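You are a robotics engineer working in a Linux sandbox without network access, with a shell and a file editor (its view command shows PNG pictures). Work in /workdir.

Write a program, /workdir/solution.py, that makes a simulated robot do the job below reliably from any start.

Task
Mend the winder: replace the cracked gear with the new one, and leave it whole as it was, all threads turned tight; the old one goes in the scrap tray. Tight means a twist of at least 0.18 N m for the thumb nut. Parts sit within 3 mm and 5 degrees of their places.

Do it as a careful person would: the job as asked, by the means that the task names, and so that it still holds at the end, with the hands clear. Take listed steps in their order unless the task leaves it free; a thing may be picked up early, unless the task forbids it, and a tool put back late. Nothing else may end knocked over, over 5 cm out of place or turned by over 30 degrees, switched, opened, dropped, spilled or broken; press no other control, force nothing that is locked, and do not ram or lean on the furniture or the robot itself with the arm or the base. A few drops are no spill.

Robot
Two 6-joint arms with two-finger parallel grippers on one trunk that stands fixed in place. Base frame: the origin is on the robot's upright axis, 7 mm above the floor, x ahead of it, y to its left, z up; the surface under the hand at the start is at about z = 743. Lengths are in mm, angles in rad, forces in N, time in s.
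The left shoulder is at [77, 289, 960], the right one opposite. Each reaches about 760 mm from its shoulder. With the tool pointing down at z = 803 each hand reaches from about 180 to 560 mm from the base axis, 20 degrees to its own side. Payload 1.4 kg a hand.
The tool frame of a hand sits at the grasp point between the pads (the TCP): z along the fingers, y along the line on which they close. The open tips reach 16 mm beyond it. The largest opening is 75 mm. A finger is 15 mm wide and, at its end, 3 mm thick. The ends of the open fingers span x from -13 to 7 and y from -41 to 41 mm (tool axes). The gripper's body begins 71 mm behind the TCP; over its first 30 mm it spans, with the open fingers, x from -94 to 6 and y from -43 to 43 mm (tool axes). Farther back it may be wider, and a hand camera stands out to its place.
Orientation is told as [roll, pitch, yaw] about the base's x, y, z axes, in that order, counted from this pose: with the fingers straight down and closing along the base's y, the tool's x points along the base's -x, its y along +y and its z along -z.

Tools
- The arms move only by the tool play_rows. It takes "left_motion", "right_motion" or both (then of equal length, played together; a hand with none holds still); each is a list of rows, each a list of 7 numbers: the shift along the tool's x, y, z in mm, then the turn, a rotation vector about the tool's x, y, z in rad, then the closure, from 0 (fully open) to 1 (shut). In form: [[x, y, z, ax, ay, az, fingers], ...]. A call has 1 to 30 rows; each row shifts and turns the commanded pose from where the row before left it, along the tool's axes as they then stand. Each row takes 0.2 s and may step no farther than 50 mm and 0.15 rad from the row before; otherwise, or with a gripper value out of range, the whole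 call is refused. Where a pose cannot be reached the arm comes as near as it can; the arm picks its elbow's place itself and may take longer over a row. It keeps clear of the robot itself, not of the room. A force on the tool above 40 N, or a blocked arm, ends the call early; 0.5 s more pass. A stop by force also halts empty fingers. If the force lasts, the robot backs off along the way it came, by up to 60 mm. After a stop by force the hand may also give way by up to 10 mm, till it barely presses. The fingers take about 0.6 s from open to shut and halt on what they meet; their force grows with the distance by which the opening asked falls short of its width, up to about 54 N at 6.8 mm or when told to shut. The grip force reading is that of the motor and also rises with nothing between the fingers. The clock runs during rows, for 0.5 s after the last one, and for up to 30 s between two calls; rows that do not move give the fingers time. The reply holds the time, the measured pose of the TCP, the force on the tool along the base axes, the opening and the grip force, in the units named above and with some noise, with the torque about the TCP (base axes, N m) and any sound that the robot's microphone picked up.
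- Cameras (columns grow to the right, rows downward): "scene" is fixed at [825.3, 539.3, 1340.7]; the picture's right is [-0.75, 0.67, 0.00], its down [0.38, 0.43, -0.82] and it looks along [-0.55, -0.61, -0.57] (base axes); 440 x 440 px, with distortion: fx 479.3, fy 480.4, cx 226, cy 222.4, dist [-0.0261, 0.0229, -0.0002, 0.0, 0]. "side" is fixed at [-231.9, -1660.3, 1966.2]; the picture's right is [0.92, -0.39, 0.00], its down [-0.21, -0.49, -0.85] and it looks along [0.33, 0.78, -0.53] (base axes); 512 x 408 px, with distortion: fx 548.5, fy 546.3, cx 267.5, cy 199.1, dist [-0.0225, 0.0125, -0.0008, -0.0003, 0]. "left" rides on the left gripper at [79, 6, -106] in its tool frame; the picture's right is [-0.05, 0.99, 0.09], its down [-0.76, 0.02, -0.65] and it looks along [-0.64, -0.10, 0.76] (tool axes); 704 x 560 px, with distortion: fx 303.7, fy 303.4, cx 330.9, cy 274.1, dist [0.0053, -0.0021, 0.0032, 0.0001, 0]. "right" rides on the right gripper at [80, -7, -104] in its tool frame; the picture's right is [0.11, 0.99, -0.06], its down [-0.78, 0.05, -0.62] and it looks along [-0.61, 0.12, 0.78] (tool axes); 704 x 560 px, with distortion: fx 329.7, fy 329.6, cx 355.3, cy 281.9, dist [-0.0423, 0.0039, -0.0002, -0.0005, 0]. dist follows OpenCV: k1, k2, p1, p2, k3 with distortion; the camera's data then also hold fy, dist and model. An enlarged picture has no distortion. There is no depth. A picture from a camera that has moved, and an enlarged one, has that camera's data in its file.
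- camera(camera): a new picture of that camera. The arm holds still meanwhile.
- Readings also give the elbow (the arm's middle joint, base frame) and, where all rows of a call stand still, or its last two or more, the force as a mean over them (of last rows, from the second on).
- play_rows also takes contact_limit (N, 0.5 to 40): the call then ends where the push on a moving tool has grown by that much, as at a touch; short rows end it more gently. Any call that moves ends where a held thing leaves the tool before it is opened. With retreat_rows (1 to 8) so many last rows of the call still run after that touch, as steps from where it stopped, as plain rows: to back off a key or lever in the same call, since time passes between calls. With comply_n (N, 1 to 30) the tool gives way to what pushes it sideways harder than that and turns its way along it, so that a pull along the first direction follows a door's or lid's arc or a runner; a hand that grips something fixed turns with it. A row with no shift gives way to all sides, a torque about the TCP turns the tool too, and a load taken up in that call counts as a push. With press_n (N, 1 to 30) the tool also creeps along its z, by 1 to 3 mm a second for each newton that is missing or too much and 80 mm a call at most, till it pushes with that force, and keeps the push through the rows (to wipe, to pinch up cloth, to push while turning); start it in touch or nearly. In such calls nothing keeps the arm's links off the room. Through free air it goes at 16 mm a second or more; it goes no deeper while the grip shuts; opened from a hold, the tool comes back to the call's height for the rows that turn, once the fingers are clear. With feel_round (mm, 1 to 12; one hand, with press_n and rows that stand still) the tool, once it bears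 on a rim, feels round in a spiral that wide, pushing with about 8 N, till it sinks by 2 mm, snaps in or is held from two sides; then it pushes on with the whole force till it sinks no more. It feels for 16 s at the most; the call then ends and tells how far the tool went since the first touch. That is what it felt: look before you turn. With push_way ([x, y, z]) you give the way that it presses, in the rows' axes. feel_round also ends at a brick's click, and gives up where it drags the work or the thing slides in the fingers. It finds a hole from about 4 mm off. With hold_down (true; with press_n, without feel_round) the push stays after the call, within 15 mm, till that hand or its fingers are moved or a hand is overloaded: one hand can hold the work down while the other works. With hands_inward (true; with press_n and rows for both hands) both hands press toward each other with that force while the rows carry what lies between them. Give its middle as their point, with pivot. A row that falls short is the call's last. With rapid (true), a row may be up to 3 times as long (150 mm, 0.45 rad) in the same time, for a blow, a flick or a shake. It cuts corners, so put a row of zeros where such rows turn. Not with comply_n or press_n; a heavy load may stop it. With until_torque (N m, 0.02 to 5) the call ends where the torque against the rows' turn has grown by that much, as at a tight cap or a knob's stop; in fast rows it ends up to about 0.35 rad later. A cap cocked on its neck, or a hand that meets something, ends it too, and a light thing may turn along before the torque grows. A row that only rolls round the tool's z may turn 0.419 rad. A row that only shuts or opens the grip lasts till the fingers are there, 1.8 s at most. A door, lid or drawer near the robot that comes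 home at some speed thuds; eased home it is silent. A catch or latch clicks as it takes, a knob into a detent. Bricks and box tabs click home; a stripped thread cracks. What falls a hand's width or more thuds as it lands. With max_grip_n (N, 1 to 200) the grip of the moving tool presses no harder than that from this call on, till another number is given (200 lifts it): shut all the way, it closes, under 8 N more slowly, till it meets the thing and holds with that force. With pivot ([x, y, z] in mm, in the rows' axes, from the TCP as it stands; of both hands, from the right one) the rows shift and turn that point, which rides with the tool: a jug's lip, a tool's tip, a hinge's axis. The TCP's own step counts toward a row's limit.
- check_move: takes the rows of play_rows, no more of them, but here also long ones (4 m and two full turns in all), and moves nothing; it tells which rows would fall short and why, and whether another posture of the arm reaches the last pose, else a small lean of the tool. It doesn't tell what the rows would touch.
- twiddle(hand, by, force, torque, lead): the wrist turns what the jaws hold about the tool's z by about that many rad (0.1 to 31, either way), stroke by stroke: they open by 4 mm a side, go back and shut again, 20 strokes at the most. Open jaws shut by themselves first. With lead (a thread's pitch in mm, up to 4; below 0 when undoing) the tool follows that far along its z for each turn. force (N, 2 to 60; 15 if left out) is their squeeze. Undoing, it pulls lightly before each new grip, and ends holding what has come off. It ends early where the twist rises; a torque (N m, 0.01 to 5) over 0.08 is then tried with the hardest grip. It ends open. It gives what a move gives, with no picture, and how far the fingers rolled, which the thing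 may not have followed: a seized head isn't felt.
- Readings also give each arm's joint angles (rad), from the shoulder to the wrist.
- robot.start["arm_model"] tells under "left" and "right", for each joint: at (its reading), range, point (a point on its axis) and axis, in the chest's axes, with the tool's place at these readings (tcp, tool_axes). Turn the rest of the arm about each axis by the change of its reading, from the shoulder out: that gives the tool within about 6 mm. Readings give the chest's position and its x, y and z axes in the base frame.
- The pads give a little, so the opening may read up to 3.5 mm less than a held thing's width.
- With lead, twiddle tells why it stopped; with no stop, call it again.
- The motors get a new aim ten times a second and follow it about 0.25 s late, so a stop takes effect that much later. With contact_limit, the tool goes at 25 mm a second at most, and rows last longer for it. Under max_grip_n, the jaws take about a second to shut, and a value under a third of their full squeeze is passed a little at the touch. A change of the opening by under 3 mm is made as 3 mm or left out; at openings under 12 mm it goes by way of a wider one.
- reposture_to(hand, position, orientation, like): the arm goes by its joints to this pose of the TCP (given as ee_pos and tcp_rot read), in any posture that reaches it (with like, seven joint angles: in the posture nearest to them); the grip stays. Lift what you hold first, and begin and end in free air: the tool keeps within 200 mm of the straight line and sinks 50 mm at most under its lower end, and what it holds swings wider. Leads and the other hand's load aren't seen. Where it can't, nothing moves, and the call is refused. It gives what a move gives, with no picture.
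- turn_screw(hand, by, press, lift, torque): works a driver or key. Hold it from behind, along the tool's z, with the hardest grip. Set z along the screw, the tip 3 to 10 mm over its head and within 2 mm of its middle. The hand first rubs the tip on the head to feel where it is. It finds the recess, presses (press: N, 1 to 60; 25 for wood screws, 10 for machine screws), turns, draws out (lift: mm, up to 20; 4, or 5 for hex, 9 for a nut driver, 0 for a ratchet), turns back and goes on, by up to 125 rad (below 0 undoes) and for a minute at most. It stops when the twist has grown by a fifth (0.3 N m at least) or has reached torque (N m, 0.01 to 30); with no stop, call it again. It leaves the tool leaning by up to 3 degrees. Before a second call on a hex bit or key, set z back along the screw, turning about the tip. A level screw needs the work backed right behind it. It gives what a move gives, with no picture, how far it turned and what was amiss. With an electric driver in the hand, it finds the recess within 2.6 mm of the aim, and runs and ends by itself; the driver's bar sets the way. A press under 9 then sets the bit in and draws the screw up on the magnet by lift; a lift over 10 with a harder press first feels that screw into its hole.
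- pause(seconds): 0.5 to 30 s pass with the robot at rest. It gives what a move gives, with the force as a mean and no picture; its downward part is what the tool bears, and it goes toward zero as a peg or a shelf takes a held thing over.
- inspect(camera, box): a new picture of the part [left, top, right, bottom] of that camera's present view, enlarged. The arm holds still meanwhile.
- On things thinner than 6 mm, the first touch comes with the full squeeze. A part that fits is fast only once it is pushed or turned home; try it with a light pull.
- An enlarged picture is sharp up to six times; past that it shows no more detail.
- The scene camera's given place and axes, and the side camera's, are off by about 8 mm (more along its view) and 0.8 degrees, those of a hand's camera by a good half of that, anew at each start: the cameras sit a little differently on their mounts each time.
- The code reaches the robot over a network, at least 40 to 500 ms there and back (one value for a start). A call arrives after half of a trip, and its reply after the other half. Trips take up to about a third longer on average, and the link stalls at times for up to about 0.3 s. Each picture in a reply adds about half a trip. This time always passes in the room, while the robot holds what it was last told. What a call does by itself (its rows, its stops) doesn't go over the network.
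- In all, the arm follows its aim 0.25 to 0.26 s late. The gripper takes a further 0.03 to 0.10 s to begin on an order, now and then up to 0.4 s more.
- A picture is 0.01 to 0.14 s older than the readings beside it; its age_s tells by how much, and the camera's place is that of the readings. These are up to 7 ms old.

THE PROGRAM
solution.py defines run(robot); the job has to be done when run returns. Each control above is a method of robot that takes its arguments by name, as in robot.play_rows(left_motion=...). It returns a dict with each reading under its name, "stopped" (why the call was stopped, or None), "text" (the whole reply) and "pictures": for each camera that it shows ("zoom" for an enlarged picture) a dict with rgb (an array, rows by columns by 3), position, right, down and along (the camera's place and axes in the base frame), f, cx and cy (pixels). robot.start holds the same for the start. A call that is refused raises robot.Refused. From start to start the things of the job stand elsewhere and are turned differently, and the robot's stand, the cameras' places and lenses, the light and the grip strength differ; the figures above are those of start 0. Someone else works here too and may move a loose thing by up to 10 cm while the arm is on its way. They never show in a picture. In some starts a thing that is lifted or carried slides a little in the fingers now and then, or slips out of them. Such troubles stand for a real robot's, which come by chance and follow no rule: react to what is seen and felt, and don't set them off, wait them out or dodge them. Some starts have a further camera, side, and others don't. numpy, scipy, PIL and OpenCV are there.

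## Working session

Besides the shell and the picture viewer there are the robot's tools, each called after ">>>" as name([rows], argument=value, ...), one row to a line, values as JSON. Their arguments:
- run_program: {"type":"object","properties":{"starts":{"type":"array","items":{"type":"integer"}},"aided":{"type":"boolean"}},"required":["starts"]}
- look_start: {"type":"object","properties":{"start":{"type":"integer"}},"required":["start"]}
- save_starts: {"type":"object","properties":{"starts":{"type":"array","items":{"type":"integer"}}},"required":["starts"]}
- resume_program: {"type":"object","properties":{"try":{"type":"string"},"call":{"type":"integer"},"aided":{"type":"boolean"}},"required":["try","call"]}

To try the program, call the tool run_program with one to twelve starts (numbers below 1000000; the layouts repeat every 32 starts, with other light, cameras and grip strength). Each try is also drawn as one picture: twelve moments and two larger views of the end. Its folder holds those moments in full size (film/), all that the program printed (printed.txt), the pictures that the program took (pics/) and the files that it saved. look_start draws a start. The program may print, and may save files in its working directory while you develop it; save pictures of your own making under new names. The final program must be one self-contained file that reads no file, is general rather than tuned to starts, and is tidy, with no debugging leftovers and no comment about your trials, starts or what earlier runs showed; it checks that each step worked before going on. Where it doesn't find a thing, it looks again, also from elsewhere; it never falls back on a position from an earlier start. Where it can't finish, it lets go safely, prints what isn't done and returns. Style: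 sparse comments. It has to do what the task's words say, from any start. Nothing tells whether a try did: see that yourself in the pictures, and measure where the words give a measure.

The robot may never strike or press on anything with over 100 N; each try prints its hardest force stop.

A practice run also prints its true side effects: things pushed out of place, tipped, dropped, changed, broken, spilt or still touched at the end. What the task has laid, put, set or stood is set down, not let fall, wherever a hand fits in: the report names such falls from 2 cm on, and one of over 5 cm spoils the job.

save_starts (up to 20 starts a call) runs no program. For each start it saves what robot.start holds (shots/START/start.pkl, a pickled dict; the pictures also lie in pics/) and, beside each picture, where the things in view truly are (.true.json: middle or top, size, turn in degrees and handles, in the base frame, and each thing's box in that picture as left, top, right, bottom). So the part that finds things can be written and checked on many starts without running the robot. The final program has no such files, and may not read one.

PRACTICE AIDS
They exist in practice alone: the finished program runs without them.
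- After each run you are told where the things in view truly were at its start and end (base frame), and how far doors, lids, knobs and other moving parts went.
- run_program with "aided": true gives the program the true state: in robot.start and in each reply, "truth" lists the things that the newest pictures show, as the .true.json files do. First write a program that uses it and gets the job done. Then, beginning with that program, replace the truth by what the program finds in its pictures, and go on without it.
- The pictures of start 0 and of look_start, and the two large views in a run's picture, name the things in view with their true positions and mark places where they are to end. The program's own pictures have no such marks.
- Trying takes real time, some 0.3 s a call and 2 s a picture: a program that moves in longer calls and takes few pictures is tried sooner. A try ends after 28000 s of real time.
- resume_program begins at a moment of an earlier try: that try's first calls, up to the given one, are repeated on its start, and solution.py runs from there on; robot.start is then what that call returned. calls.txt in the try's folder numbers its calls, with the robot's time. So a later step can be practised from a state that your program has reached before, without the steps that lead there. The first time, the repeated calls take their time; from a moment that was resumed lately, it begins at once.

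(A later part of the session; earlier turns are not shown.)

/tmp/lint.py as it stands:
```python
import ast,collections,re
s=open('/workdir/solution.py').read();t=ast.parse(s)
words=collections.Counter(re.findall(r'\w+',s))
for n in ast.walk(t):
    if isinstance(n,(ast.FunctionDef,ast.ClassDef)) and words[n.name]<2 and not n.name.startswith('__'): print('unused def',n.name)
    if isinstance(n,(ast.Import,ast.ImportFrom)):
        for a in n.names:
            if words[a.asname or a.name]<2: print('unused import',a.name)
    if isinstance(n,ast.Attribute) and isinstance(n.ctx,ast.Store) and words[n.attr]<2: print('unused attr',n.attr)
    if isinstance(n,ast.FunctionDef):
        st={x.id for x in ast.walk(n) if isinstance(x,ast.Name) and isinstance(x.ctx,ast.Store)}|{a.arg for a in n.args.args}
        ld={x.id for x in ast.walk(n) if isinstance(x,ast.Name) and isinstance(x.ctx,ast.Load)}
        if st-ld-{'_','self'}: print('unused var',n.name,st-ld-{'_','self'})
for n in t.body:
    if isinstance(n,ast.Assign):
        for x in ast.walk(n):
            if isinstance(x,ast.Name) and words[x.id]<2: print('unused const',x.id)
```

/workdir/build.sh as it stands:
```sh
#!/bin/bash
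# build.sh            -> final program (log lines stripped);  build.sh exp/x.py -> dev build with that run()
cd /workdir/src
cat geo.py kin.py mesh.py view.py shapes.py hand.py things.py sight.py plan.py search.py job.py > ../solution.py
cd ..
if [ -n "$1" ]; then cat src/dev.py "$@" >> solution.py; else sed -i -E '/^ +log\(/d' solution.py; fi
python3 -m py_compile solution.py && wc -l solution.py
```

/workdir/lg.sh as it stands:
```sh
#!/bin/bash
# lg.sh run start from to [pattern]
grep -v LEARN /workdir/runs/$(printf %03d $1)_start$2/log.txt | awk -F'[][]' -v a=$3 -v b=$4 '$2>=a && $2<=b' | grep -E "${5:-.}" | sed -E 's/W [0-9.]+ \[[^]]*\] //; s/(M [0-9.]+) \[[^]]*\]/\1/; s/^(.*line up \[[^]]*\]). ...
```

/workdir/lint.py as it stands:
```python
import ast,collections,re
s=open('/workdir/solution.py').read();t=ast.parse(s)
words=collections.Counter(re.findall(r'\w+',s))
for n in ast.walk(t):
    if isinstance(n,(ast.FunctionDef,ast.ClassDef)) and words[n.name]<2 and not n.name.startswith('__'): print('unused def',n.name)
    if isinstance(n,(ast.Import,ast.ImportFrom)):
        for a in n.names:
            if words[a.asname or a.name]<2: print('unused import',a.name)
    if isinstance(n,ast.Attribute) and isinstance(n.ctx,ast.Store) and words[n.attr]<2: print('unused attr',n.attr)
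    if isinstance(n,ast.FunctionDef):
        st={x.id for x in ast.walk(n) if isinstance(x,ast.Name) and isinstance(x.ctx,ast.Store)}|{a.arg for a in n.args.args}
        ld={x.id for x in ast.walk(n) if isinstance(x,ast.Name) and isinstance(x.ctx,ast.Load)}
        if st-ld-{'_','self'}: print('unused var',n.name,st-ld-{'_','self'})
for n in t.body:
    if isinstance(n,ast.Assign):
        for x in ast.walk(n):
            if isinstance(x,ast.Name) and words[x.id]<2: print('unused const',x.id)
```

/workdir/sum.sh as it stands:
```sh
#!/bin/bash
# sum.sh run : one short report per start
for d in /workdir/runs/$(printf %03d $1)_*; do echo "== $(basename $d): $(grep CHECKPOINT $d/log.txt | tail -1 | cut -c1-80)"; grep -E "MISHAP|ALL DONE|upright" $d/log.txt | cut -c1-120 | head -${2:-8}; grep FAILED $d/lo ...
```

>>> run_program(starts=[244,320,321,322,323,324,325,326,327,328,329,332], aided=true)

```text
start 244: the program ran to its end; ended at 1575 s after 707 calls; force stops 0; side effects: none; picture: runs/045_start244/film.png
truly, at the start (base frame, mm): wool winder base middle [429.0, 122.0, 787.0], turned -35.0 degrees; large gear middle [406.0, 138.0, 778.0], turned -35.0 degrees; new gear middle [653.0, 41.0, 758.0], turned -48.0 degrees; gear bridge middle [429.0, 122.0, 779.0], turned -35.0 degrees; crank middle [406.0, 138.0, 804.0], turned -35.0 degrees; winding cone middle [473.0, 91.0, 828.0], turned -35.0 degrees; thumb nut middle [345.0, 181.0, 793.0], turned -35.0 degrees; cracked gear middle [475.0, 93.0, 778.0], turned -35.0 degrees; scrap tray top [214.0, 316.0, 746.0], turned -33.0 degrees; scrap tray middle [214.0, 316.0, 756.0], turned -33.0 degrees; leaflet middle [609.0, 300.0, 874.0], turned -34.0 degrees; thread take-up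 lever middle [577.0, 459.0, 1014.0], slid to 0.0 (shut 0.0, open 34.0); bobbin middle [441.0, 494.0, 751.0], turned -34.0 degrees; empty bobbin middle [402.0, 521.0, 751.0], turned -34.0 degrees; thread tension dial middle [625.0, 447.0, 1011.0], turned to 41.1 degrees (shut 0.0, open 110.0); fabric swatch middle [257.0, 533.0, 742.0], its own corners [[174.0, 488.0, 742.0], [251.0, 443.0, 742.0], [336.0, 578.0, 742.0], [259.0, 622.0, 742.0]], 100% lying open
truly, at the end (base frame, mm): wool winder base middle [428.0, 123.0, 787.0], turned -35.0 degrees; large gear middle [406.0, 139.0, 778.0], turned -35.0 degrees; new gear middle [473.0, 92.0, 778.0], turned -34.0 degrees; gear bridge middle [428.0, 123.0, 779.0], turned -35.0 degrees; crank middle [406.0, 139.0, 804.0], turned -35.0 degrees; winding cone middle [474.0, 92.0, 828.0], turned -34.0 degrees; thumb nut middle [345.0, 182.0, 793.0], turned -36.0 degrees; cracked gear middle [238.0, 318.0, 762.0], turned 148.0 degrees; scrap tray top [214.0, 316.0, 746.0], turned -33.0 degrees; scrap tray middle [214.0, 316.0, 756.0], turned -33.0 degrees; fabric swatch middle [257.0, 533.0, 742.0], its own corners [[174.0, 488.0, 742.0], [251.0, 443.0, 742.0], [336.0, 578.0, 742.0], [259.0, 622.0, 742.0]], 100% lying open; empty bobbin middle [362.0, 547.0, 751.0], turned -34.0 degrees; empty bobbin middle [402.0, 521.0, 751.0], turned -34.0 degrees; bobbin middle [441.0, 494.0, 751.0], turned -34.0 degrees; bobbin tray middle [413.0, 538.0, 748.0], turned -34.0 degrees; bobbin middle [384.0, 582.0, 751.0], turned -34.0 degrees
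truly, parts that move: thread take-up lever slides from 0 (shut) to 34 (open) mm: 0 at the start, 0 to 0 on the way, 0 at the end; thread tension dial turns from 0 (shut) to 110 (open) degrees: 41.1 at the start, 41.1 to 41.1 on the way, 41.1 at the end; bobbin cover slides from 0 (shut) to 32 (open) mm: 0 at the start, 0 to 0 on the way, 0 at the end; needle position dial turns from 0 (shut) to 48 (open) degrees: 24 at the start, 24 to 24 on the way, 24 at the end; accessory drawer slides from 0 (shut) to 95 (open) mm: 0 at the start, 0 to 0 on the way, 0 at the end; stitch length dial turns from 0 (shut) to 200 (open) degrees: 100 at the start, 100 to 100 on the way, 100 at the end; stitch selector dial turns from 0 (shut) to 180 (open) degrees: 60 at the start, 60 to 60 on the way, 60 at the end; feed dog slides from -3 (shut) to 3 (open) mm: -0 at the start, -0 to -0 on the way, -0 at the end

start 320: the program ran to its end; ended at 1682 s after 663 calls; force stops 0; side effects: none; picture: runs/045_start320/film.png
truly, at the start (base frame, mm): wool winder base middle [425.0, -14.0, 787.0], turned -75.0 degrees; large gear middle [418.0, 13.0, 778.0], turned -75.0 degrees; new gear middle [520.0, -218.0, 758.0], turned -104.0 degrees; gear bridge middle [425.0, -14.0, 779.0], turned -75.0 degrees; crank middle [418.0, 12.0, 804.0], turned -75.0 degrees; winding cone middle [439.0, -67.0, 828.0], turned -75.0 degrees; thumb nut middle [399.0, 85.0, 793.0], turned -75.0 degrees; cracked gear middle [442.0, -66.0, 778.0], turned -75.0 degrees; scrap tray top [442.0, 270.0, 746.0], turned -85.0 degrees; scrap tray middle [442.0, 270.0, 756.0], turned -85.0 degrees; pen cap middle [578.0, -317.0, 749.0], turned -46.0 degrees; leaflet middle [659.0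, 37.0, 874.0], turned -79.0 degrees; felt pen middle [622.0, -275.0, 748.0], turned -46.0 degrees
truly, at the end (base frame, mm): wool winder base middle [424.0, -13.0, 787.0], turned -75.0 degrees; large gear middle [417.0, 13.0, 778.0], turned -75.0 degrees; new gear middle [438.0, -66.0, 778.0], turned -76.0 degrees; gear bridge middle [424.0, -13.0, 779.0], turned -75.0 degrees; crank middle [417.0, 12.0, 804.0], turned -75.0 degrees; winding cone middle [437.0, -66.0, 828.0], turned -76.0 degrees; thumb nut middle [398.0, 85.0, 793.0], turned -141.0 degrees; cracked gear middle [448.0, 270.0, 762.0], turned -40.0 degrees; scrap tray top [442.0, 270.0, 746.0], turned -85.0 degrees; scrap tray middle [442.0, 270.0, 756.0], turned -85.0 degrees; pen cap middle [578.0, -317.0, 749.0], turned -46.0 degrees; fabric swatch middle [576.0, 452.0, 742.0], its own corners [[486.0, 479.0, 742.0], [509.0, 393.0, 742.0], [664.0, 428.0, 742.0], [641.0, 513.0, 742.0]], 100% lying open; fabric swatch middle [550.0, 579.0, 743.0], its own corners [[465.0, 619.0, 743.0], [475.0, 531.0, 744.0], [633.0, 541.0, 742.0], [624.0, 628.0, 742.0]], 100% lying open; felt pen middle [622.0, -275.0, 748.0], turned -46.0 degrees; empty bobbin middle [660.0, 388.0, 752.0], turned -79.0 degrees; empty bobbin middle [669.0, 341.0, 752.0], turned -79.0 degrees
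truly, parts that move: stitch length dial turns from 0 (shut) to 200 (open) degrees: 100 at the start, 100 to 100 on the way, 100 at the end; needle position dial turns from 0 (shut) to 48 (open) degrees: 24 at the start, 24 to 24 on the way, 24 at the end; sewing pedal turns from 0 (shut) to 12 (open) degrees: -0 at the start, -0 to -0 on the way, -0 at the end; thread tension dial turns from 0 (shut) to 110 (open) degrees: 41.1 at the start, 41.1 to 41.1 on the way, 41.1 at the end; stitch width dial turns from 0 (shut) to 88 (open) degrees: 0 at the start, 0 to 0 on the way, 0 at the end; power switch slides from 0 (shut) to 9 (open) mm: -0 at the start, -0 to -0 on the way, -0 at the end

start 321: the program ran to its end; ended at 1309 s after 583 calls; force stops 0; side effects: none; picture: runs/045_start321/film.png
truly, at the start (base frame, mm): wool winder base middle [452.0, -223.0, 802.0], turned -68.0 degrees; large gear middle [442.0, -198.0, 793.0], turned -68.0 degrees; new gear middle [547.0, -363.0, 773.0], turned -84.0 degrees; gear bridge middle [452.0, -223.0, 793.0], turned -68.0 degrees; crank middle [441.0, -198.0, 818.0], turned -68.0 degrees; winding cone middle [473.0, -274.0, 842.0], turned -68.0 degrees; thumb nut middle [413.0, -129.0, 807.0], turned -68.0 degrees; cracked gear middle [476.0, -273.0, 793.0], turned -68.0 degrees; scrap tray top [306.0, 84.0, 760.0], turned -57.0 degrees; scrap tray middle [306.0, 84.0, 770.0], turned -57.0 degrees; fabric swatch middle [372.0, 271.0, 757.0], its own corners [[279.0, 259.0, 757.0], [333.0, 190.0, 757.0], [462.0, 283.0, 757.0], [408.0, 352.0, 757.0]], 100% lying open; empty bobbin middle [502.0, 205.0, 766.0], turned -55.0 degrees; bobbin middle [529.0, 166.0, 766.0], turned -55.0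 degrees; empty bobbin middle [474.0, 245.0, 766.0], turned -55.0 degrees; leaflet middle [612.0, -77.0, 889.0], turned -55.0 degrees; bobbin tray middle [519.0, 217.0, 762.0], turned -55.0 degrees
truly, at the end (base frame, mm): wool winder base middle [451.0, -223.0, 802.0], turned -68.0 degrees; large gear middle [441.0, -198.0, 793.0], turned -68.0 degrees; new gear middle [472.0, -273.0, 793.0], turned -68.0 degrees; gear bridge middle [451.0, -223.0, 793.0], turned -68.0 degrees; crank middle [440.0, -198.0, 818.0], turned -68.0 degrees; winding cone middle [473.0, -273.0, 842.0], turned -68.0 degrees; thumb nut middle [412.0, -128.0, 807.0], turned -21.0 degrees; scrap tray top [306.0, 84.0, 760.0], turned -57.0 degrees; fabric swatch middle [298.0, 377.0, 758.0], its own corners [[204.0, 380.0, 757.0], [248.0, 303.0, 758.0], [389.0, 375.0, 757.0], [346.0, 452.0, 757.0]], 100% lying open; fabric swatch middle [372.0, 271.0, 757.0], its own corners [[279.0, 259.0, 757.0], [333.0, 190.0, 757.0], [462.0, 283.0, 757.0], [408.0, 352.0, 757.0]], 100% lying open; tailor chalk middle [421.0, 439.0, 760.0], turned 7.0 degrees; ruler middle [261.0, 573.0, 758.0], turned 35.0 degrees; thimble middle [506.0, 354.0, 767.0], turned -26.0 degrees; empty bobbin middle [474.0, 245.0, 766.0], turned -55.0 degrees; thread spool middle [417.0, 578.0, 769.0], turned -57.0 degrees; bobbin middle [509.0, 269.0, 766.0], turned -55.0 degrees
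truly, parts that move: thread tension dial turns from 0 (shut) to 110 (open) degrees: 41.1 at the start, 41.1 to 41.1 on the way, 41.1 at the end

start 322: the program ran to its end; ended at 1323 s after 612 calls; force stops 0; side effects: none; picture: runs/045_start322/film.png
truly, at the start (base frame, mm): wool winder base middle [426.0, -4.0, 796.0], turned -84.0 degrees; large gear middle [423.0, 23.0, 787.0], turned -84.0 degrees; new gear middle [471.0, -212.0, 767.0], turned -74.0 degrees; gear bridge middle [426.0, -4.0, 788.0], turned -84.0 degrees; crank middle [423.0, 23.0, 813.0], turned -84.0 degrees; winding cone middle [432.0, -59.0, 837.0], turned -84.0 degrees; thumb nut middle [416.0, 97.0, 802.0], turned -84.0 degrees; cracked gear middle [435.0, -58.0, 787.0], turned -84.0 degrees; scrap tray top [466.0, 280.0, 755.0], turned -90.0 degrees; scrap tray middle [466.0, 280.0, 765.0], turned -90.0 degrees; pen cap middle [602.0, -439.0, 758.0], turned 7.0 degrees; felt pen middle [595.0, -378.0, 757.0], turned 7.0 degrees; leaflet middle [655.0, -35.0, 883.0], turned -90.0 degrees
truly, at the end (base frame, mm): wool winder base middle [426.0, -4.0, 796.0], turned -84.0 degrees; large gear middle [423.0, 23.0, 787.0], turned -84.0 degrees; new gear middle [431.0, -58.0, 787.0], turned -85.0 degrees; gear bridge middle [425.0, -4.0, 788.0], turned -84.0 degrees; crank middle [423.0, 24.0, 813.0], turned -84.0 degrees; winding cone middle [432.0, -58.0, 837.0], turned -84.0 degrees; thumb nut middle [415.0, 98.0, 802.0], turned 65.0 degrees; cracked gear middle [470.0, 281.0, 771.0], turned -45.0 degrees; scrap tray top [466.0, 280.0, 755.0], turned -90.0 degrees; scrap tray middle [466.0, 280.0, 765.0], turned -90.0 degrees; felt pen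 middle [595.0, -378.0, 757.0], turned 7.0 degrees; pen cap middle [602.0, -439.0, 758.0], turned 7.0 degrees; fabric swatch middle [654.0, 387.0, 751.0], its own corners [[571.0, 431.0, 751.0], [577.0, 343.0, 751.0], [736.0, 346.0, 751.0], [730.0, 435.0, 751.0]], 100% lying open; fabric swatch middle [654.0, 517.0, 752.0], its own corners [[578.0, 573.0, 752.0], [570.0, 485.0, 753.0], [728.0, 464.0, 751.0], [736.0, 551.0, 751.0]], 100% lying open
truly, parts that move: stitch length dial turns from 0 (shut) to 200 (open) degrees: 100 at the start, 100 to 100 on the way, 100 at the end; needle position dial turns from 0 (shut) to 48 (open) degrees: 24 at the start, 24 to 24 on the way, 24 at the end; bobbin cover slides from 0 (shut) to 32 (open) mm: 0 at the start, 0 to 0 on the way, 0 at the end; stitch width dial turns from 0 (shut) to 88 (open) degrees: 0 at the start, 0 to 0 on the way, 0 at the end; thread tension dial turns from 0 (shut) to 110 (open) degrees: 41.1 at the start, 41.1 to 41.1 on the way, 41.1 at the end; accessory drawer slides from 0 (shut) to 95 (open) mm: 0 at the start, 0 to 0 on the way, 0 at the end; sewing pedal turns from 0 (shut) to 12 (open) degrees: -0 at the start, -0 to -0 on the way, -0 at the end

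start 323: the program ran to its end; ended at 1470 s after 652 calls; force stops 0; side effects: none; picture: runs/045_start323/film.png
truly, at the start (base frame, mm): wool winder base middle [489.0, 44.0, 792.0], turned -72.0 degrees; large gear middle [481.0, 70.0, 783.0], turned -72.0 degrees; new gear middle [593.0, -201.0, 763.0], turned -94.0 degrees; gear bridge middle [489.0, 44.0, 783.0], turned -72.0 degrees; crank middle [480.0, 70.0, 808.0], turned -72.0 degrees; winding cone middle [506.0, -8.0, 832.0], turned -72.0 degrees; thumb nut middle [457.0, 141.0, 797.0], turned -72.0 degrees; cracked gear middle [509.0, -7.0, 783.0], turned -72.0 degrees; scrap tray top [475.0, 315.0, 750.0], turned -53.0 degrees; scrap tray middle [475.0, 315.0, 760.0], turned -53.0 degrees
truly, at the end (base frame, mm): wool winder base middle [489.0, 45.0, 792.0], turned -72.0 degrees; large gear middle [481.0, 71.0, 783.0], turned -72.0 degrees; new gear middle [506.0, -7.0, 783.0], turned -71.0 degrees; gear bridge middle [489.0, 45.0, 783.0], turned -72.0 degrees; crank middle [481.0, 71.0, 808.0], turned -72.0 degrees; winding cone middle [506.0, -7.0, 832.0], turned -71.0 degrees; thumb nut middle [457.0, 142.0, 797.0], turned 54.0 degrees; cracked gear middle [477.0, 317.0, 767.0], turned -53.0 degrees; scrap tray top [475.0, 315.0, 750.0], turned -53.0 degrees; scrap tray middle [475.0, 315.0, 760.0], turned -53.0 degrees; fabric swatch middle [653.0, 436.0, 747.0], its own corners [[562.0, 463.0, 747.0], [586.0, 377.0, 747.0], [741.0, 413.0, 747.0], [718.0, 498.0, 747.0]], 100% lying open; fabric swatch middle [626.0, 563.0, 748.0], its own corners [[541.0, 603.0, 747.0], [551.0, 515.0, 748.0], [710.0, 526.0, 747.0], [700.0, 613.0, 747.0]], 100% lying open
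truly, parts that move: stitch length dial turns from 0 (shut) to 200 (open) degrees: 100 at the start, 100 to 100 on the way, 100 at the end; stitch selector dial turns from 0 (shut) to 180 (open) degrees: 60 at the start, 60 to 60 on the way, 60 at the end; stitch width dial turns from 0 (shut) to 88 (open) degrees: 0 at the start, 0 to 0 on the way, 0 at the end; needle position dial turns from 0 (shut) to 48 (open) degrees: 24 at the start, 24 to 24 on the way, 24 at the end; thread tension dial turns from 0 (shut) to 110 (open) degrees: 41.1 at the start, 41.1 to 41.1 on the way, 41.1 at the end; power switch slides from 0 (shut) to 9 (open) mm: -0 at the start, -0 to -0 on the way, -0 at the end

start 324: the program ran to its end; ended at 1687 s after 664 calls; force stops 0; side effects: none; picture: runs/045_start324/film.png
truly, at the start (base frame, mm): wool winder base middle [446.0, -27.0, 794.0], turned -45.0 degrees; large gear middle [427.0, -8.0, 785.0], turned -45.0 degrees; new gear middle [687.0, -202.0, 765.0], turned -46.0 degrees; gear bridge middle [446.0, -27.0, 785.0], turned -45.0 degrees; crank middle [426.0, -8.0, 810.0], turned -45.0 degrees; winding cone middle [484.0, -66.0, 834.0], turned -45.0 degrees; thumb nut middle [374.0, 45.0, 799.0], turned -45.0 degrees; cracked gear middle [487.0, -64.0, 785.0], turned -45.0 degrees; scrap tray top [316.0, 164.0, 752.0], turned -41.0 degrees; scrap tray middle [316.0, 164.0, 762.0], turned -41.0 degrees; fabric swatch middle [352.0, 380.0, 749.0], its own corners [[262.0, 353.0, 749.0], [328.0, 294.0, 749.0], [439.0, 408.0, 749.0], [373.0, 467.0, 749.0]], 100% lying open; empty bobbin middle [491.0, 337.0, 758.0], turned -46.0 degrees; thread take-up lever middle [649.0, 240.0, 1020.0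], slid to 0.0 (shut 0.0, open 34.0); bobbin middle [524.0, 303.0, 758.0], turned -46.0 degrees; empty bobbin middle [457.0, 372.0, 758.0], turned -46.0 degrees; bobbin tray middle [506.0, 352.0, 754.0], turned -46.0 degrees
truly, at the end (base frame, mm): wool winder base middle [445.0, -27.0, 794.0], turned -45.0 degrees; large gear middle [426.0, -8.0, 785.0], turned -45.0 degrees; new gear middle [484.0, -65.0, 785.0], turned -46.0 degrees; gear bridge middle [445.0, -27.0, 785.0], turned -45.0 degrees; crank middle [426.0, -8.0, 811.0], turned -45.0 degrees; winding cone middle [484.0, -65.0, 834.0], turned -46.0 degrees; thumb nut middle [373.0, 46.0, 799.0], turned -6.0 degrees; cracked gear middle [318.0, 164.0, 769.0], turned 5.0 degrees; scrap tray top [316.0, 164.0, 752.0], turned -41.0 degrees; fabric swatch middle [352.0, 380.0, 749.0], its own corners [[262.0, 353.0, 749.0], [328.0, 294.0, 749.0], [439.0, 408.0, 749.0], [373.0, 467.0, 749.0]], 100% lying open; fabric swatch middle [261.0, 472.0, 750.0], its own corners [[168.0, 460.0, 749.0], [224.0, 391.0, 751.0], [351.0, 486.0, 749.0], [296.0, 554.0, 749.0]], 100% lying open; empty bobbin middle [457.0, 372.0, 758.0], turned -46.0 degrees; tailor chalk middle [361.0, 562.0, 752.0], turned 13.0 degrees; bobbin middle [487.0, 402.0, 758.0], turned -46.0 degrees; empty bobbin middle [491.0, 337.0, 758.0], turned -46.0 degrees; thimble middle [483.0, 502.0, 759.0], turned -11.0 degrees
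truly, parts that move: thread take-up lever slides from 0 (shut) to 34 (open) mm: 0 at the start, 0 to 0 on the way, 0 at the end

start 325: the program ran to its end; ended at 1521 s after 595 calls; force stops 0; side effects: none; picture: runs/045_start325/film.png
truly, at the start (base frame, mm): wool winder base middle [451.0, -74.0, 788.0], turned -104.0 degrees; large gear middle [458.0, -48.0, 779.0], turned -104.0 degrees; new gear middle [463.0, -320.0, 759.0], turned -73.0 degrees; gear bridge middle [451.0, -74.0, 780.0], turned -104.0 degrees; crank middle [457.0, -48.0, 805.0], turned -104.0 degrees; winding cone middle [437.0, -127.0, 829.0], turned -104.0 degrees; thumb nut middle [476.0, 25.0, 794.0], turned -104.0 degrees; cracked gear middle [440.0, -128.0, 779.0], turned -104.0 degrees; scrap tray top [473.0, 261.0, 747.0], turned -75.0 degrees; scrap tray middle [473.0, 261.0, 757.0], turned -75.0 degrees; leaflet middle [664.0, -101.0, 876.0], turned -94.0 degrees
truly, at the end (base frame, mm): wool winder base middle [451.0, -73.0, 788.0], turned -104.0 degrees; large gear middle [458.0, -47.0, 779.0], turned -106.0 degrees; new gear middle [437.0, -127.0, 779.0], turned -103.0 degrees; gear bridge middle [451.0, -73.0, 780.0], turned -104.0 degrees; crank middle [458.0, -47.0, 805.0], turned -106.0 degrees; winding cone middle [438.0, -127.0, 829.0], turned -105.0 degrees; thumb nut middle [476.0, 26.0, 794.0], turned 63.0 degrees; cracked gear middle [472.0, 261.0, 763.0], turned -75.0 degrees; scrap tray top [473.0, 261.0, 747.0], turned -75.0 degrees; scrap tray middle [473.0, 261.0, 757.0], turned -75.0 degrees; pen cap middle [577.0, -452.0, 750.0], turned -51.0 degrees; felt pen middle [624.0, -414.0, 749.0], turned -51.0 degrees
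truly, parts that move: thread tension dial turns from 0 (shut) to 110 (open) degrees: 41.1 at the start, 41.1 to 41.1 on the way, 41.1 at the end; reverse lever slides from 0 (shut) to 20 (open) mm: -0 at the start, -0 to -0 on the way, -0 at the end; stitch selector dial turns from 0 (shut) to 180 (open) degrees: 60 at the start, 60 to 60 on the way, 60 at the end; stitch length dial turns from 0 (shut) to 200 (open) degrees: 100 at the start, 100 to 100 on the way, 100 at the end; needle position dial turns from 0 (shut) to 48 (open) degrees: 24 at the start, 24 to 24 on the way, 24 at the end; sewing pedal turns from 0 (shut) to 12 (open) degrees: -0 at the start, -0 to -0 on the way, -0 at the end; stitch width dial turns from 0 (shut) to 88 (open) degrees: 0 at the start, 0 to 0 on the way, 0 at the end

start 326: the program ran to its end; ended at 1582 s after 697 calls; force stops 0; side effects: none; picture: runs/045_start326/film.png
truly, at the start (base frame, mm): wool winder base middle [471.0, 57.0, 796.0], turned -42.0 degrees; large gear middle [451.0, 75.0, 787.0], turned -42.0 degrees; new gear middle [610.0, -103.0, 767.0], turned -35.0 degrees; gear bridge middle [471.0, 57.0, 788.0], turned -42.0 degrees; crank middle [451.0, 75.0, 813.0], turned -42.0 degrees; winding cone middle [512.0, 21.0, 837.0], turned -42.0 degrees; thumb nut middle [395.0, 125.0, 802.0], turned -42.0 degrees; cracked gear middle [514.0, 24.0, 787.0], turned -42.0 degrees; scrap tray top [320.0, 218.0, 755.0], turned -34.0 degrees; scrap tray middle [320.0, 218.0, 765.0], turned -34.0 degrees; fabric swatch middle [336.0, 451.0, 751.0], its own corners [[248.0, 418.0, 751.0], [317.0, 363.0, 751.0], [420.0, 484.0, 751.0], [351.0, 539.0, 751.0]], 100% lying open; empty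 bobbin middle [477.0, 418.0, 761.0], turned -42.0 degrees; bobbin middle [513.0, 386.0, 761.0], turned -42.0 degrees; leaflet middle [651.0, 170.0, 884.0], turned -42.0 degrees; empty bobbin middle [441.0, 450.0, 761.0], turned -42.0 degrees; thread tension dial middle [687.0, 314.0, 1021.0], turned to 41.1 degrees (shut 0.0, open 110.0)
truly, at the end (base frame, mm): wool winder base middle [471.0, 58.0, 796.0], turned -42.0 degrees; large gear middle [451.0, 76.0, 787.0], turned -41.0 degrees; new gear middle [512.0, 22.0, 787.0], turned -42.0 degrees; gear bridge middle [471.0, 57.0, 788.0], turned -42.0 degrees; crank middle [451.0, 76.0, 813.0], turned -41.0 degrees; winding cone middle [512.0, 22.0, 837.0], turned -42.0 degrees; thumb nut middle [395.0, 126.0, 802.0], turned 44.0 degrees; cracked gear middle [322.0, 222.0, 771.0], turned -79.0 degrees; scrap tray top [320.0, 218.0, 755.0], turned -34.0 degrees; fabric swatch middle [336.0, 451.0, 751.0], its own corners [[248.0, 418.0, 751.0], [317.0, 363.0, 751.0], [420.0, 484.0, 751.0], [351.0, 539.0, 751.0]], 100% lying open; scrap tray middle [320.0, 218.0, 765.0], turned -34.0 degrees; fabric swatch middle [239.0, 537.0, 752.0], its own corners [[147.0, 518.0, 752.0], [207.0, 453.0, 753.0], [328.0, 557.0, 752.0], [268.0, 621.0, 752.0]], 100% lying open; empty bobbin middle [441.0, 450.0, 761.0], turned -42.0 degrees; thimble middle [412.0, 516.0, 761.0], turned -30.0 degrees; empty bobbin middle [477.0, 418.0, 761.0], turned -42.0 degrees; bobbin middle [469.0, 482.0, 761.0], turned -42.0 degrees
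truly, parts that move: thread tension dial turns from 0 (shut) to 110 (open) degrees: 41.1 at the start, 41.1 to 41.1 on the way, 41.1 at the end; bobbin cover slides from 0 (shut) to 32 (open) mm: 0 at the start, 0 to 0 on the way, 0 at the end; needle position dial turns from 0 (shut) to 48 (open) degrees: 24 at the start, 24 to 24 on the way, 24 at the end; stitch length dial turns from 0 (shut) to 200 (open) degrees: 100 at the start, 100 to 100 on the way, 100 at the end; stitch width dial turns from 0 (shut) to 88 (open) degrees: 0 at the start, 0 to 0 on the way, 0 at the end

start 327: the program ran to its end; ended at 1771 s after 687 calls; force stops 0; side effects: none; picture: runs/045_start327/film.png
truly, at the start (base frame, mm): wool winder base middle [440.0, -82.0, 805.0], turned -39.0 degrees; large gear middle [419.0, -66.0, 796.0], turned -39.0 degrees; new gear middle [633.0, -223.0, 776.0], turned -94.0 degrees; gear bridge middle [440.0, -82.0, 797.0], turned -39.0 degrees; crank middle [419.0, -66.0, 822.0], turned -39.0 degrees; winding cone middle [483.0, -117.0, 846.0], turned -39.0 degrees; thumb nut middle [361.0, -19.0, 811.0], turned -39.0 degrees; cracked gear middle [485.0, -114.0, 796.0], turned -39.0 degrees; scrap tray top [279.0, 155.0, 764.0], turned -40.0 degrees; scrap tray middle [279.0, 155.0, 774.0], turned -40.0 degrees; fabric swatch middle [375.0, 345.0, 760.0], its own corners [[283.0, 325.0, 760.0], [345.0, 261.0, 760.0], [464.0, 367.0, 760.0], [403.0, 430.0, 760.0]], 100% lying open; empty bobbin middle [511.0, 293.0, 769.0], turned -50.0 degrees; bobbin middle [541.0, 257.0, 769.0], turned -50.0 degrees; empty bobbin middle [480.0, 330.0, 769.0], turned -50.0 degrees; leaflet middle [648.0, 23.0, 892.0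], turned -50.0 degrees; bobbin tray middle [527.0, 306.0, 766.0], turned -50.0 degrees
truly, at the end (base frame, mm): wool winder base middle [440.0, -81.0, 805.0], turned -39.0 degrees; large gear middle [420.0, -64.0, 796.0], turned -39.0 degrees; new gear middle [483.0, -116.0, 796.0], turned -40.0 degrees; gear bridge middle [441.0, -81.0, 797.0], turned -39.0 degrees; crank middle [420.0, -64.0, 822.0], turned -39.0 degrees; winding cone middle [483.0, -115.0, 846.0], turned -40.0 degrees; thumb nut middle [362.0, -16.0, 811.0], turned 17.0 degrees; cracked gear middle [280.0, 158.0, 780.0], turned 5.0 degrees; scrap tray top [279.0, 155.0, 764.0], turned -40.0 degrees; fabric swatch middle [291.0, 444.0, 761.0], its own corners [[198.0, 438.0, 761.0], [248.0, 366.0, 762.0], [382.0, 452.0, 760.0], [332.0, 523.0, 760.0]], 100% lying open; fabric swatch middle [375.0, 345.0, 760.0], its own corners [[283.0, 325.0, 760.0], [345.0, 261.0, 760.0], [464.0, 367.0, 760.0], [403.0, 430.0, 760.0]], 100% lying open; tailor chalk middle [351.0, 578.0, 763.0], turned 27.0 degrees; empty bobbin middle [480.0, 330.0, 769.0], turned -50.0 degrees; tailor chalk middle [420.0, 550.0, 763.0], turned -30.0 degrees; scrap tray middle [279.0, 155.0, 774.0], turned -40.0 degrees; ruler middle [229.0, 615.0, 761.0], turned 34.0 degrees

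start 328: the program ran to its end; ended at 1507 s after 626 calls; force stops 0; side effects: none; picture: runs/045_start328/film.png
truly, at the start (base frame, mm): wool winder base middle [461.0, 3.0, 799.0], turned -99.0 degrees; large gear middle [465.0, 30.0, 790.0], turned -99.0 degrees; new gear middle [455.0, -267.0, 770.0], turned -69.0 degrees; gear bridge middle [461.0, 3.0, 791.0], turned -99.0 degrees; crank middle [465.0, 30.0, 816.0], turned -99.0 degrees; winding cone middle [453.0, -51.0, 840.0], turned -99.0 degrees; thumb nut middle [476.0, 104.0, 805.0], turned -99.0 degrees; cracked gear middle [456.0, -51.0, 790.0], turned -99.0 degrees; scrap tray top [510.0, 274.0, 758.0], turned -66.0 degrees; scrap tray middle [510.0, 274.0, 768.0], turned -66.0 degrees; leaflet middle [687.0, -55.0, 886.0], turned -89.0 degrees; felt pen middle [607.0, -362.0, 760.0], turned -32.0 degrees
truly, at the end (base frame, mm): wool winder base middle [461.0, 4.0, 799.0], turned -98.0 degrees; large gear middle [465.0, 31.0, 790.0], turned -99.0 degrees; new gear middle [453.0, -50.0, 790.0], turned -98.0 degrees; gear bridge middle [461.0, 4.0, 791.0], turned -98.0 degrees; crank middle [465.0, 31.0, 816.0], turned -99.0 degrees; winding cone middle [453.0, -50.0, 840.0], turned -98.0 degrees; thumb nut middle [475.0, 105.0, 805.0], turned 24.0 degrees; cracked gear middle [509.0, 274.0, 774.0], turned -66.0 degrees; scrap tray top [510.0, 274.0, 758.0], turned -66.0 degrees; scrap tray middle [510.0, 274.0, 768.0], turned -66.0 degrees; pen cap middle [574.0, -414.0, 761.0], turned -32.0 degrees; felt pen middle [607.0, -362.0, 760.0], turned -32.0 degrees
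truly, parts that move: stitch length dial turns from 0 (shut) to 200 (open) degrees: 100 at the start, 100 to 100 on the way, 100 at the end; stitch width dial turns from 0 (shut) to 88 (open) degrees: 0 at the start, 0 to 0 on the way, 0 at the end; bobbin cover slides from 0 (shut) to 32 (open) mm: 0 at the start, 0 to 0 on the way, 0 at the end; needle position dial turns from 0 (shut) to 48 (open) degrees: 24 at the start, 24 to 24 on the way, 24 at the end; thread tension dial turns from 0 (shut) to 110 (open) degrees: 41.1 at the start, 41.1 to 41.1 on the way, 41.1 at the end; needle bar slides from 0 (shut) to 26 (open) mm: 0 at the start, 0 to 0 on the way, 0 at the end; sewing pedal turns from 0 (shut) to 12 (open) degrees: -0 at the start, -0 to -0 on the way, -0 at the end

start 329: the program ran to its end; ended at 1376 s after 625 calls; force stops 0; side effects: none; picture: runs/045_start329/film.png
truly, at the start (base frame, mm): wool winder base middle [465.0, 7.0, 796.0], turned -97.0 degrees; large gear middle [468.0, 34.0, 787.0], turned -97.0 degrees; new gear middle [486.0, -252.0, 767.0], turned -55.0 degrees; gear bridge middle [465.0, 7.0, 788.0], turned -97.0 degrees; crank middle [468.0, 34.0, 813.0], turned -97.0 degrees; winding cone middle [459.0, -48.0, 837.0], turned -97.0 degrees; thumb nut middle [477.0, 108.0, 802.0], turned -97.0 degrees; cracked gear middle [462.0, -48.0, 787.0], turned -97.0 degrees; scrap tray top [528.0, 228.0, 755.0], turned -85.0 degrees; scrap tray middle [528.0, 228.0, 765.0], turned -85.0 degrees; pen cap middle [574.0, -482.0, 758.0], turned -18.0 degrees; felt pen middle [593.0, -423.0, 757.0], turned -18.0 degrees
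truly, at the end (base frame, mm): wool winder base middle [465.0, 7.0, 796.0], turned -96.0 degrees; large gear middle [468.0, 35.0, 787.0], turned -96.0 degrees; new gear middle [459.0, -47.0, 787.0], turned -96.0 degrees; gear bridge middle [464.0, 8.0, 788.0], turned -96.0 degrees; crank middle [468.0, 35.0, 813.0], turned -96.0 degrees; winding cone middle [459.0, -46.0, 837.0], turned -96.0 degrees; thumb nut middle [476.0, 109.0, 802.0], turned 24.0 degrees; cracked gear middle [529.0, 229.0, 771.0], turned -39.0 degrees; scrap tray top [528.0, 228.0, 755.0], turned -85.0 degrees; scrap tray middle [528.0, 228.0, 765.0], turned -85.0 degrees; pen cap middle [574.0, -482.0, 758.0], turned -18.0 degrees; felt pen middle [593.0, -423.0, 757.0], turned -18.0 degrees; fabric swatch middle [686.0, 347.0, 751.0], its own corners [[604.0, 392.0, 751.0], [608.0, 304.0, 751.0], [767.0, 304.0, 751.0], [763.0, 392.0, 751.0]], 100% lying open
truly, parts that move: thread tension dial turns from 0 (shut) to 110 (open) degrees: 41.1 at the start, 41.1 to 41.1 on the way, 41.1 at the end; needle position dial turns from 0 (shut) to 48 (open) degrees: 24 at the start, 24 to 24 on the way, 24 at the end; stitch length dial turns from 0 (shut) to 200 (open) degrees: 100 at the start, 100 to 100 on the way, 100 at the end; stitch width dial turns from 0 (shut) to 88 (open) degrees: 0 at the start, 0 to 0 on the way, 0 at the end; sewing pedal turns from 0 (shut) to 12 (open) degrees: -0 at the start, -0 to -0 on the way, -0 at the end; feed dog slides from -3 (shut) to 3 (open) mm: -0 at the start, -0 to -0 on the way, -0 at the end

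start 332: the program ran to its end; ended at 1510 s after 601 calls; force stops 0; side effects: none; picture: runs/045_start332/film.png
truly, at the start (base frame, mm): wool winder base middle [366.0, 5.0, 791.0], turned -46.0 degrees; large gear middle [347.0, 25.0, 782.0], turned -46.0 degrees; new gear middle [615.0, -103.0, 762.0], turned -36.0 degrees; gear bridge middle [366.0, 5.0, 782.0], turned -46.0 degrees; crank middle [347.0, 24.0, 807.0], turned -46.0 degrees; winding cone middle [404.0, -34.0, 831.0], turned -46.0 degrees; thumb nut middle [295.0, 78.0, 796.0], turned -46.0 degrees; cracked gear middle [406.0, -32.0, 782.0], turned -46.0 degrees; scrap tray top [254.0, 195.0, 749.0], turned -41.0 degrees; scrap tray middle [254.0, 195.0, 759.0], turned -41.0 degrees; leaflet middle [566.0, 157.0, 878.0], turned -46.0 degrees; thread take-up lever middle [568.0, 320.0, 1017.0], slid to 0.0 (shut 0.0, open 34.0); thread tension dial middle [612.0, 298.0, 1015.0], turned to 41.1 degrees (shut 0.0, open 110.0); pen cap middle [668.0, -190.0, 753.0], turned -30.0 degrees; bobbin middle [443.0, 383.0, 755.0], turned -46.0 degrees; needle position dial middle [673.0, 236.0, 1015.0], turned to 24.0 degrees (shut 0.0, open 48.0)
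truly, at the end (base frame, mm): wool winder base middle [366.0, 5.0, 791.0], turned -46.0 degrees; large gear middle [347.0, 25.0, 782.0], turned -46.0 degrees; new gear middle [405.0, -34.0, 782.0], turned -46.0 degrees; gear bridge middle [367.0, 5.0, 782.0], turned -46.0 degrees; crank middle [347.0, 24.0, 808.0], turned -46.0 degrees; winding cone middle [405.0, -34.0, 831.0], turned -46.0 degrees; thumb nut middle [295.0, 79.0, 796.0], turned 55.0 degrees; cracked gear middle [255.0, 195.0, 766.0], turned 4.0 degrees; scrap tray top [254.0, 195.0, 749.0], turned -41.0 degrees; fabric swatch middle [271.0, 460.0, 746.0], its own corners [[181.0, 434.0, 746.0], [247.0, 375.0, 746.0], [358.0, 488.0, 746.0], [293.0, 547.0, 746.0]], 100% lying open; empty bobbin middle [377.0, 452.0, 755.0], turned -46.0 degrees; empty bobbin middle [410.0, 418.0, 755.0], turned -46.0 degrees; bobbin middle [406.0, 482.0, 755.0], turned -46.0 degrees; bobbin tray middle [425.0, 432.0, 751.0], turned -46.0 degrees; bobbin middle [443.0, 383.0, 755.0], turned -46.0 degrees; bobbin middle [440.0, 447.0, 755.0], turned -46.0 degrees
truly, parts that move: thread take-up lever slides from 0 (shut) to 34 (open) mm: 0 at the start, 0 to 0 on the way, 0 at the end; thread tension dial turns from 0 (shut) to 110 (open) degrees: 41.1 at the start, 41.1 to 41.1 on the way, 41.1 at the end; needle position dial turns from 0 (shut) to 48 (open) degrees: 24 at the start, 24 to 24 on the way, 24 at the end; stitch selector dial turns from 0 (shut) to 180 (open) degrees: 60 at the start, 60 to 60 on the way, 60 at the end; stitch length dial turns from 0 (shut) to 200 (open) degrees: 100 at the start, 100 to 100 on the way, 100 at the end; stitch width dial turns from 0 (shut) to 88 (open) degrees: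 0 at the start, 0 to 0 on the way, 0 at the end
```

```bash
cd /workdir; ./sum.sh 45 10 | grep -v "ALL DONE" | cut -c1-90; grep -c "ALL DONE" runs/045_*/log.txt | grep -v ":1"; grep -h "IN HAND\|SLIP" runs/045_*/log.txt | cut -c1-100 | head; grep "LOOK.*cracked" runs/045_start321/log.txt | tail -1 | cut -c1-200; grep "LOOK.*scrap" runs/045_start321/log.txt | tail -1 | cut -c1-200; ./build.sh; ./py lint.py | head; cp solution.py old/final41.py
```

```text
== 045_start244: [707] CHECKPOINT take the hands clear 1849 1575.2
== 045_start320: [663] CHECKPOINT take the hands clear 1875 1681.7
[218] MISHAP the crank isn't where it was
== 045_start321: [583] CHECKPOINT take the hands clear 1622 1308.9
== 045_start322: [612] CHECKPOINT take the hands clear 1604 1322.8
== 045_start323: [652] CHECKPOINT take the hands clear 1761 1469.7
== 045_start324: [664] CHECKPOINT take the hands clear 1899 1686.8
[350] MISHAP the bridge isn't where it was
[371] MISHAP the bridge isn't quite where it was
== 045_start325: [595] CHECKPOINT take the hands clear 1785 1520.9
== 045_start326: [697] CHECKPOINT take the hands clear 1861 1582.4
[616] MISHAP the cone slid in the fingers
== 045_start327: [687] CHECKPOINT take the hands clear 1992 1771.0
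[343] MISHAP the bridge slipped from the fingers
[349] upright 0.25512476843291604 (np.float64(0.1799999999999992), np.float64(0.3516917226
== 045_start328: [626] CHECKPOINT take the hands clear 1699 1506.7
[366] MISHAP the thumb nut isn't seen
== 045_start329: [625] CHECKPOINT take the hands clear 1665 1376.0
[360] MISHAP the thumb nut isn't seen
== 045_start332: [601] CHECKPOINT take the hands clear 1735 1510.1
[564] SLIP 1325.9
[616] IN HAND 0.6898539587778363 [3.49 -3.55 -34.36 -2.91 -1.92 -5.7 ]
[343] SLIP 896.6
[576] LOOK left cracked gear True M 0.63 [-0.4 -0.5 0.7 0.3 0.1 0.1] [-339.2 -13.1 4.2] y57.3 t0.2 TRUE [-341 -12 4] y58 t0
[575] LOOK left scrap tray True M 0.86 [-0.1 0.1 0.6 0.7 -0.2 0.4] [-338.9 -19.1 -0.6] y-169.2 t0.5 TRUE [-339 -19 0] y11 t0
2077 solution.py
```

```bash
cd /workdir && ./lg.sh 45 332 561 572 | grep -v LEARN | cut -c1-210 | head -14
```

```text
[561] lift 0 [0.73 -0.52 2.03 0.04 -0.31 -0.06]
[562] LOOK right cone True M 0.53 [389.6 -58.4 17.6] y-59.3 t0.5 TRUE [389 -59 16] y-59 t0
[564] LOOK right cone True M 0.58 [52.4 5.5 98.5] y-0.1 t1.5 TRUE [52 5 98] y0 t1
[567] LOOK right cone True M 0.58 [56.9 1.5 58.3] y-0.6 t0.4 TRUE [57 2 58] y0 t0
[567] line up [2.41 -0.39 2.25 0.34 -0.14 0.2 ]
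[570] LOOK right cone True M 0.58 [54.6 1.5 56.2] y-0.9 t0.1 TRUE [54 2 56] y-1 t0
[570] line up [0.85 1.27 0.16 0.09 -0.04 -0.09]
```

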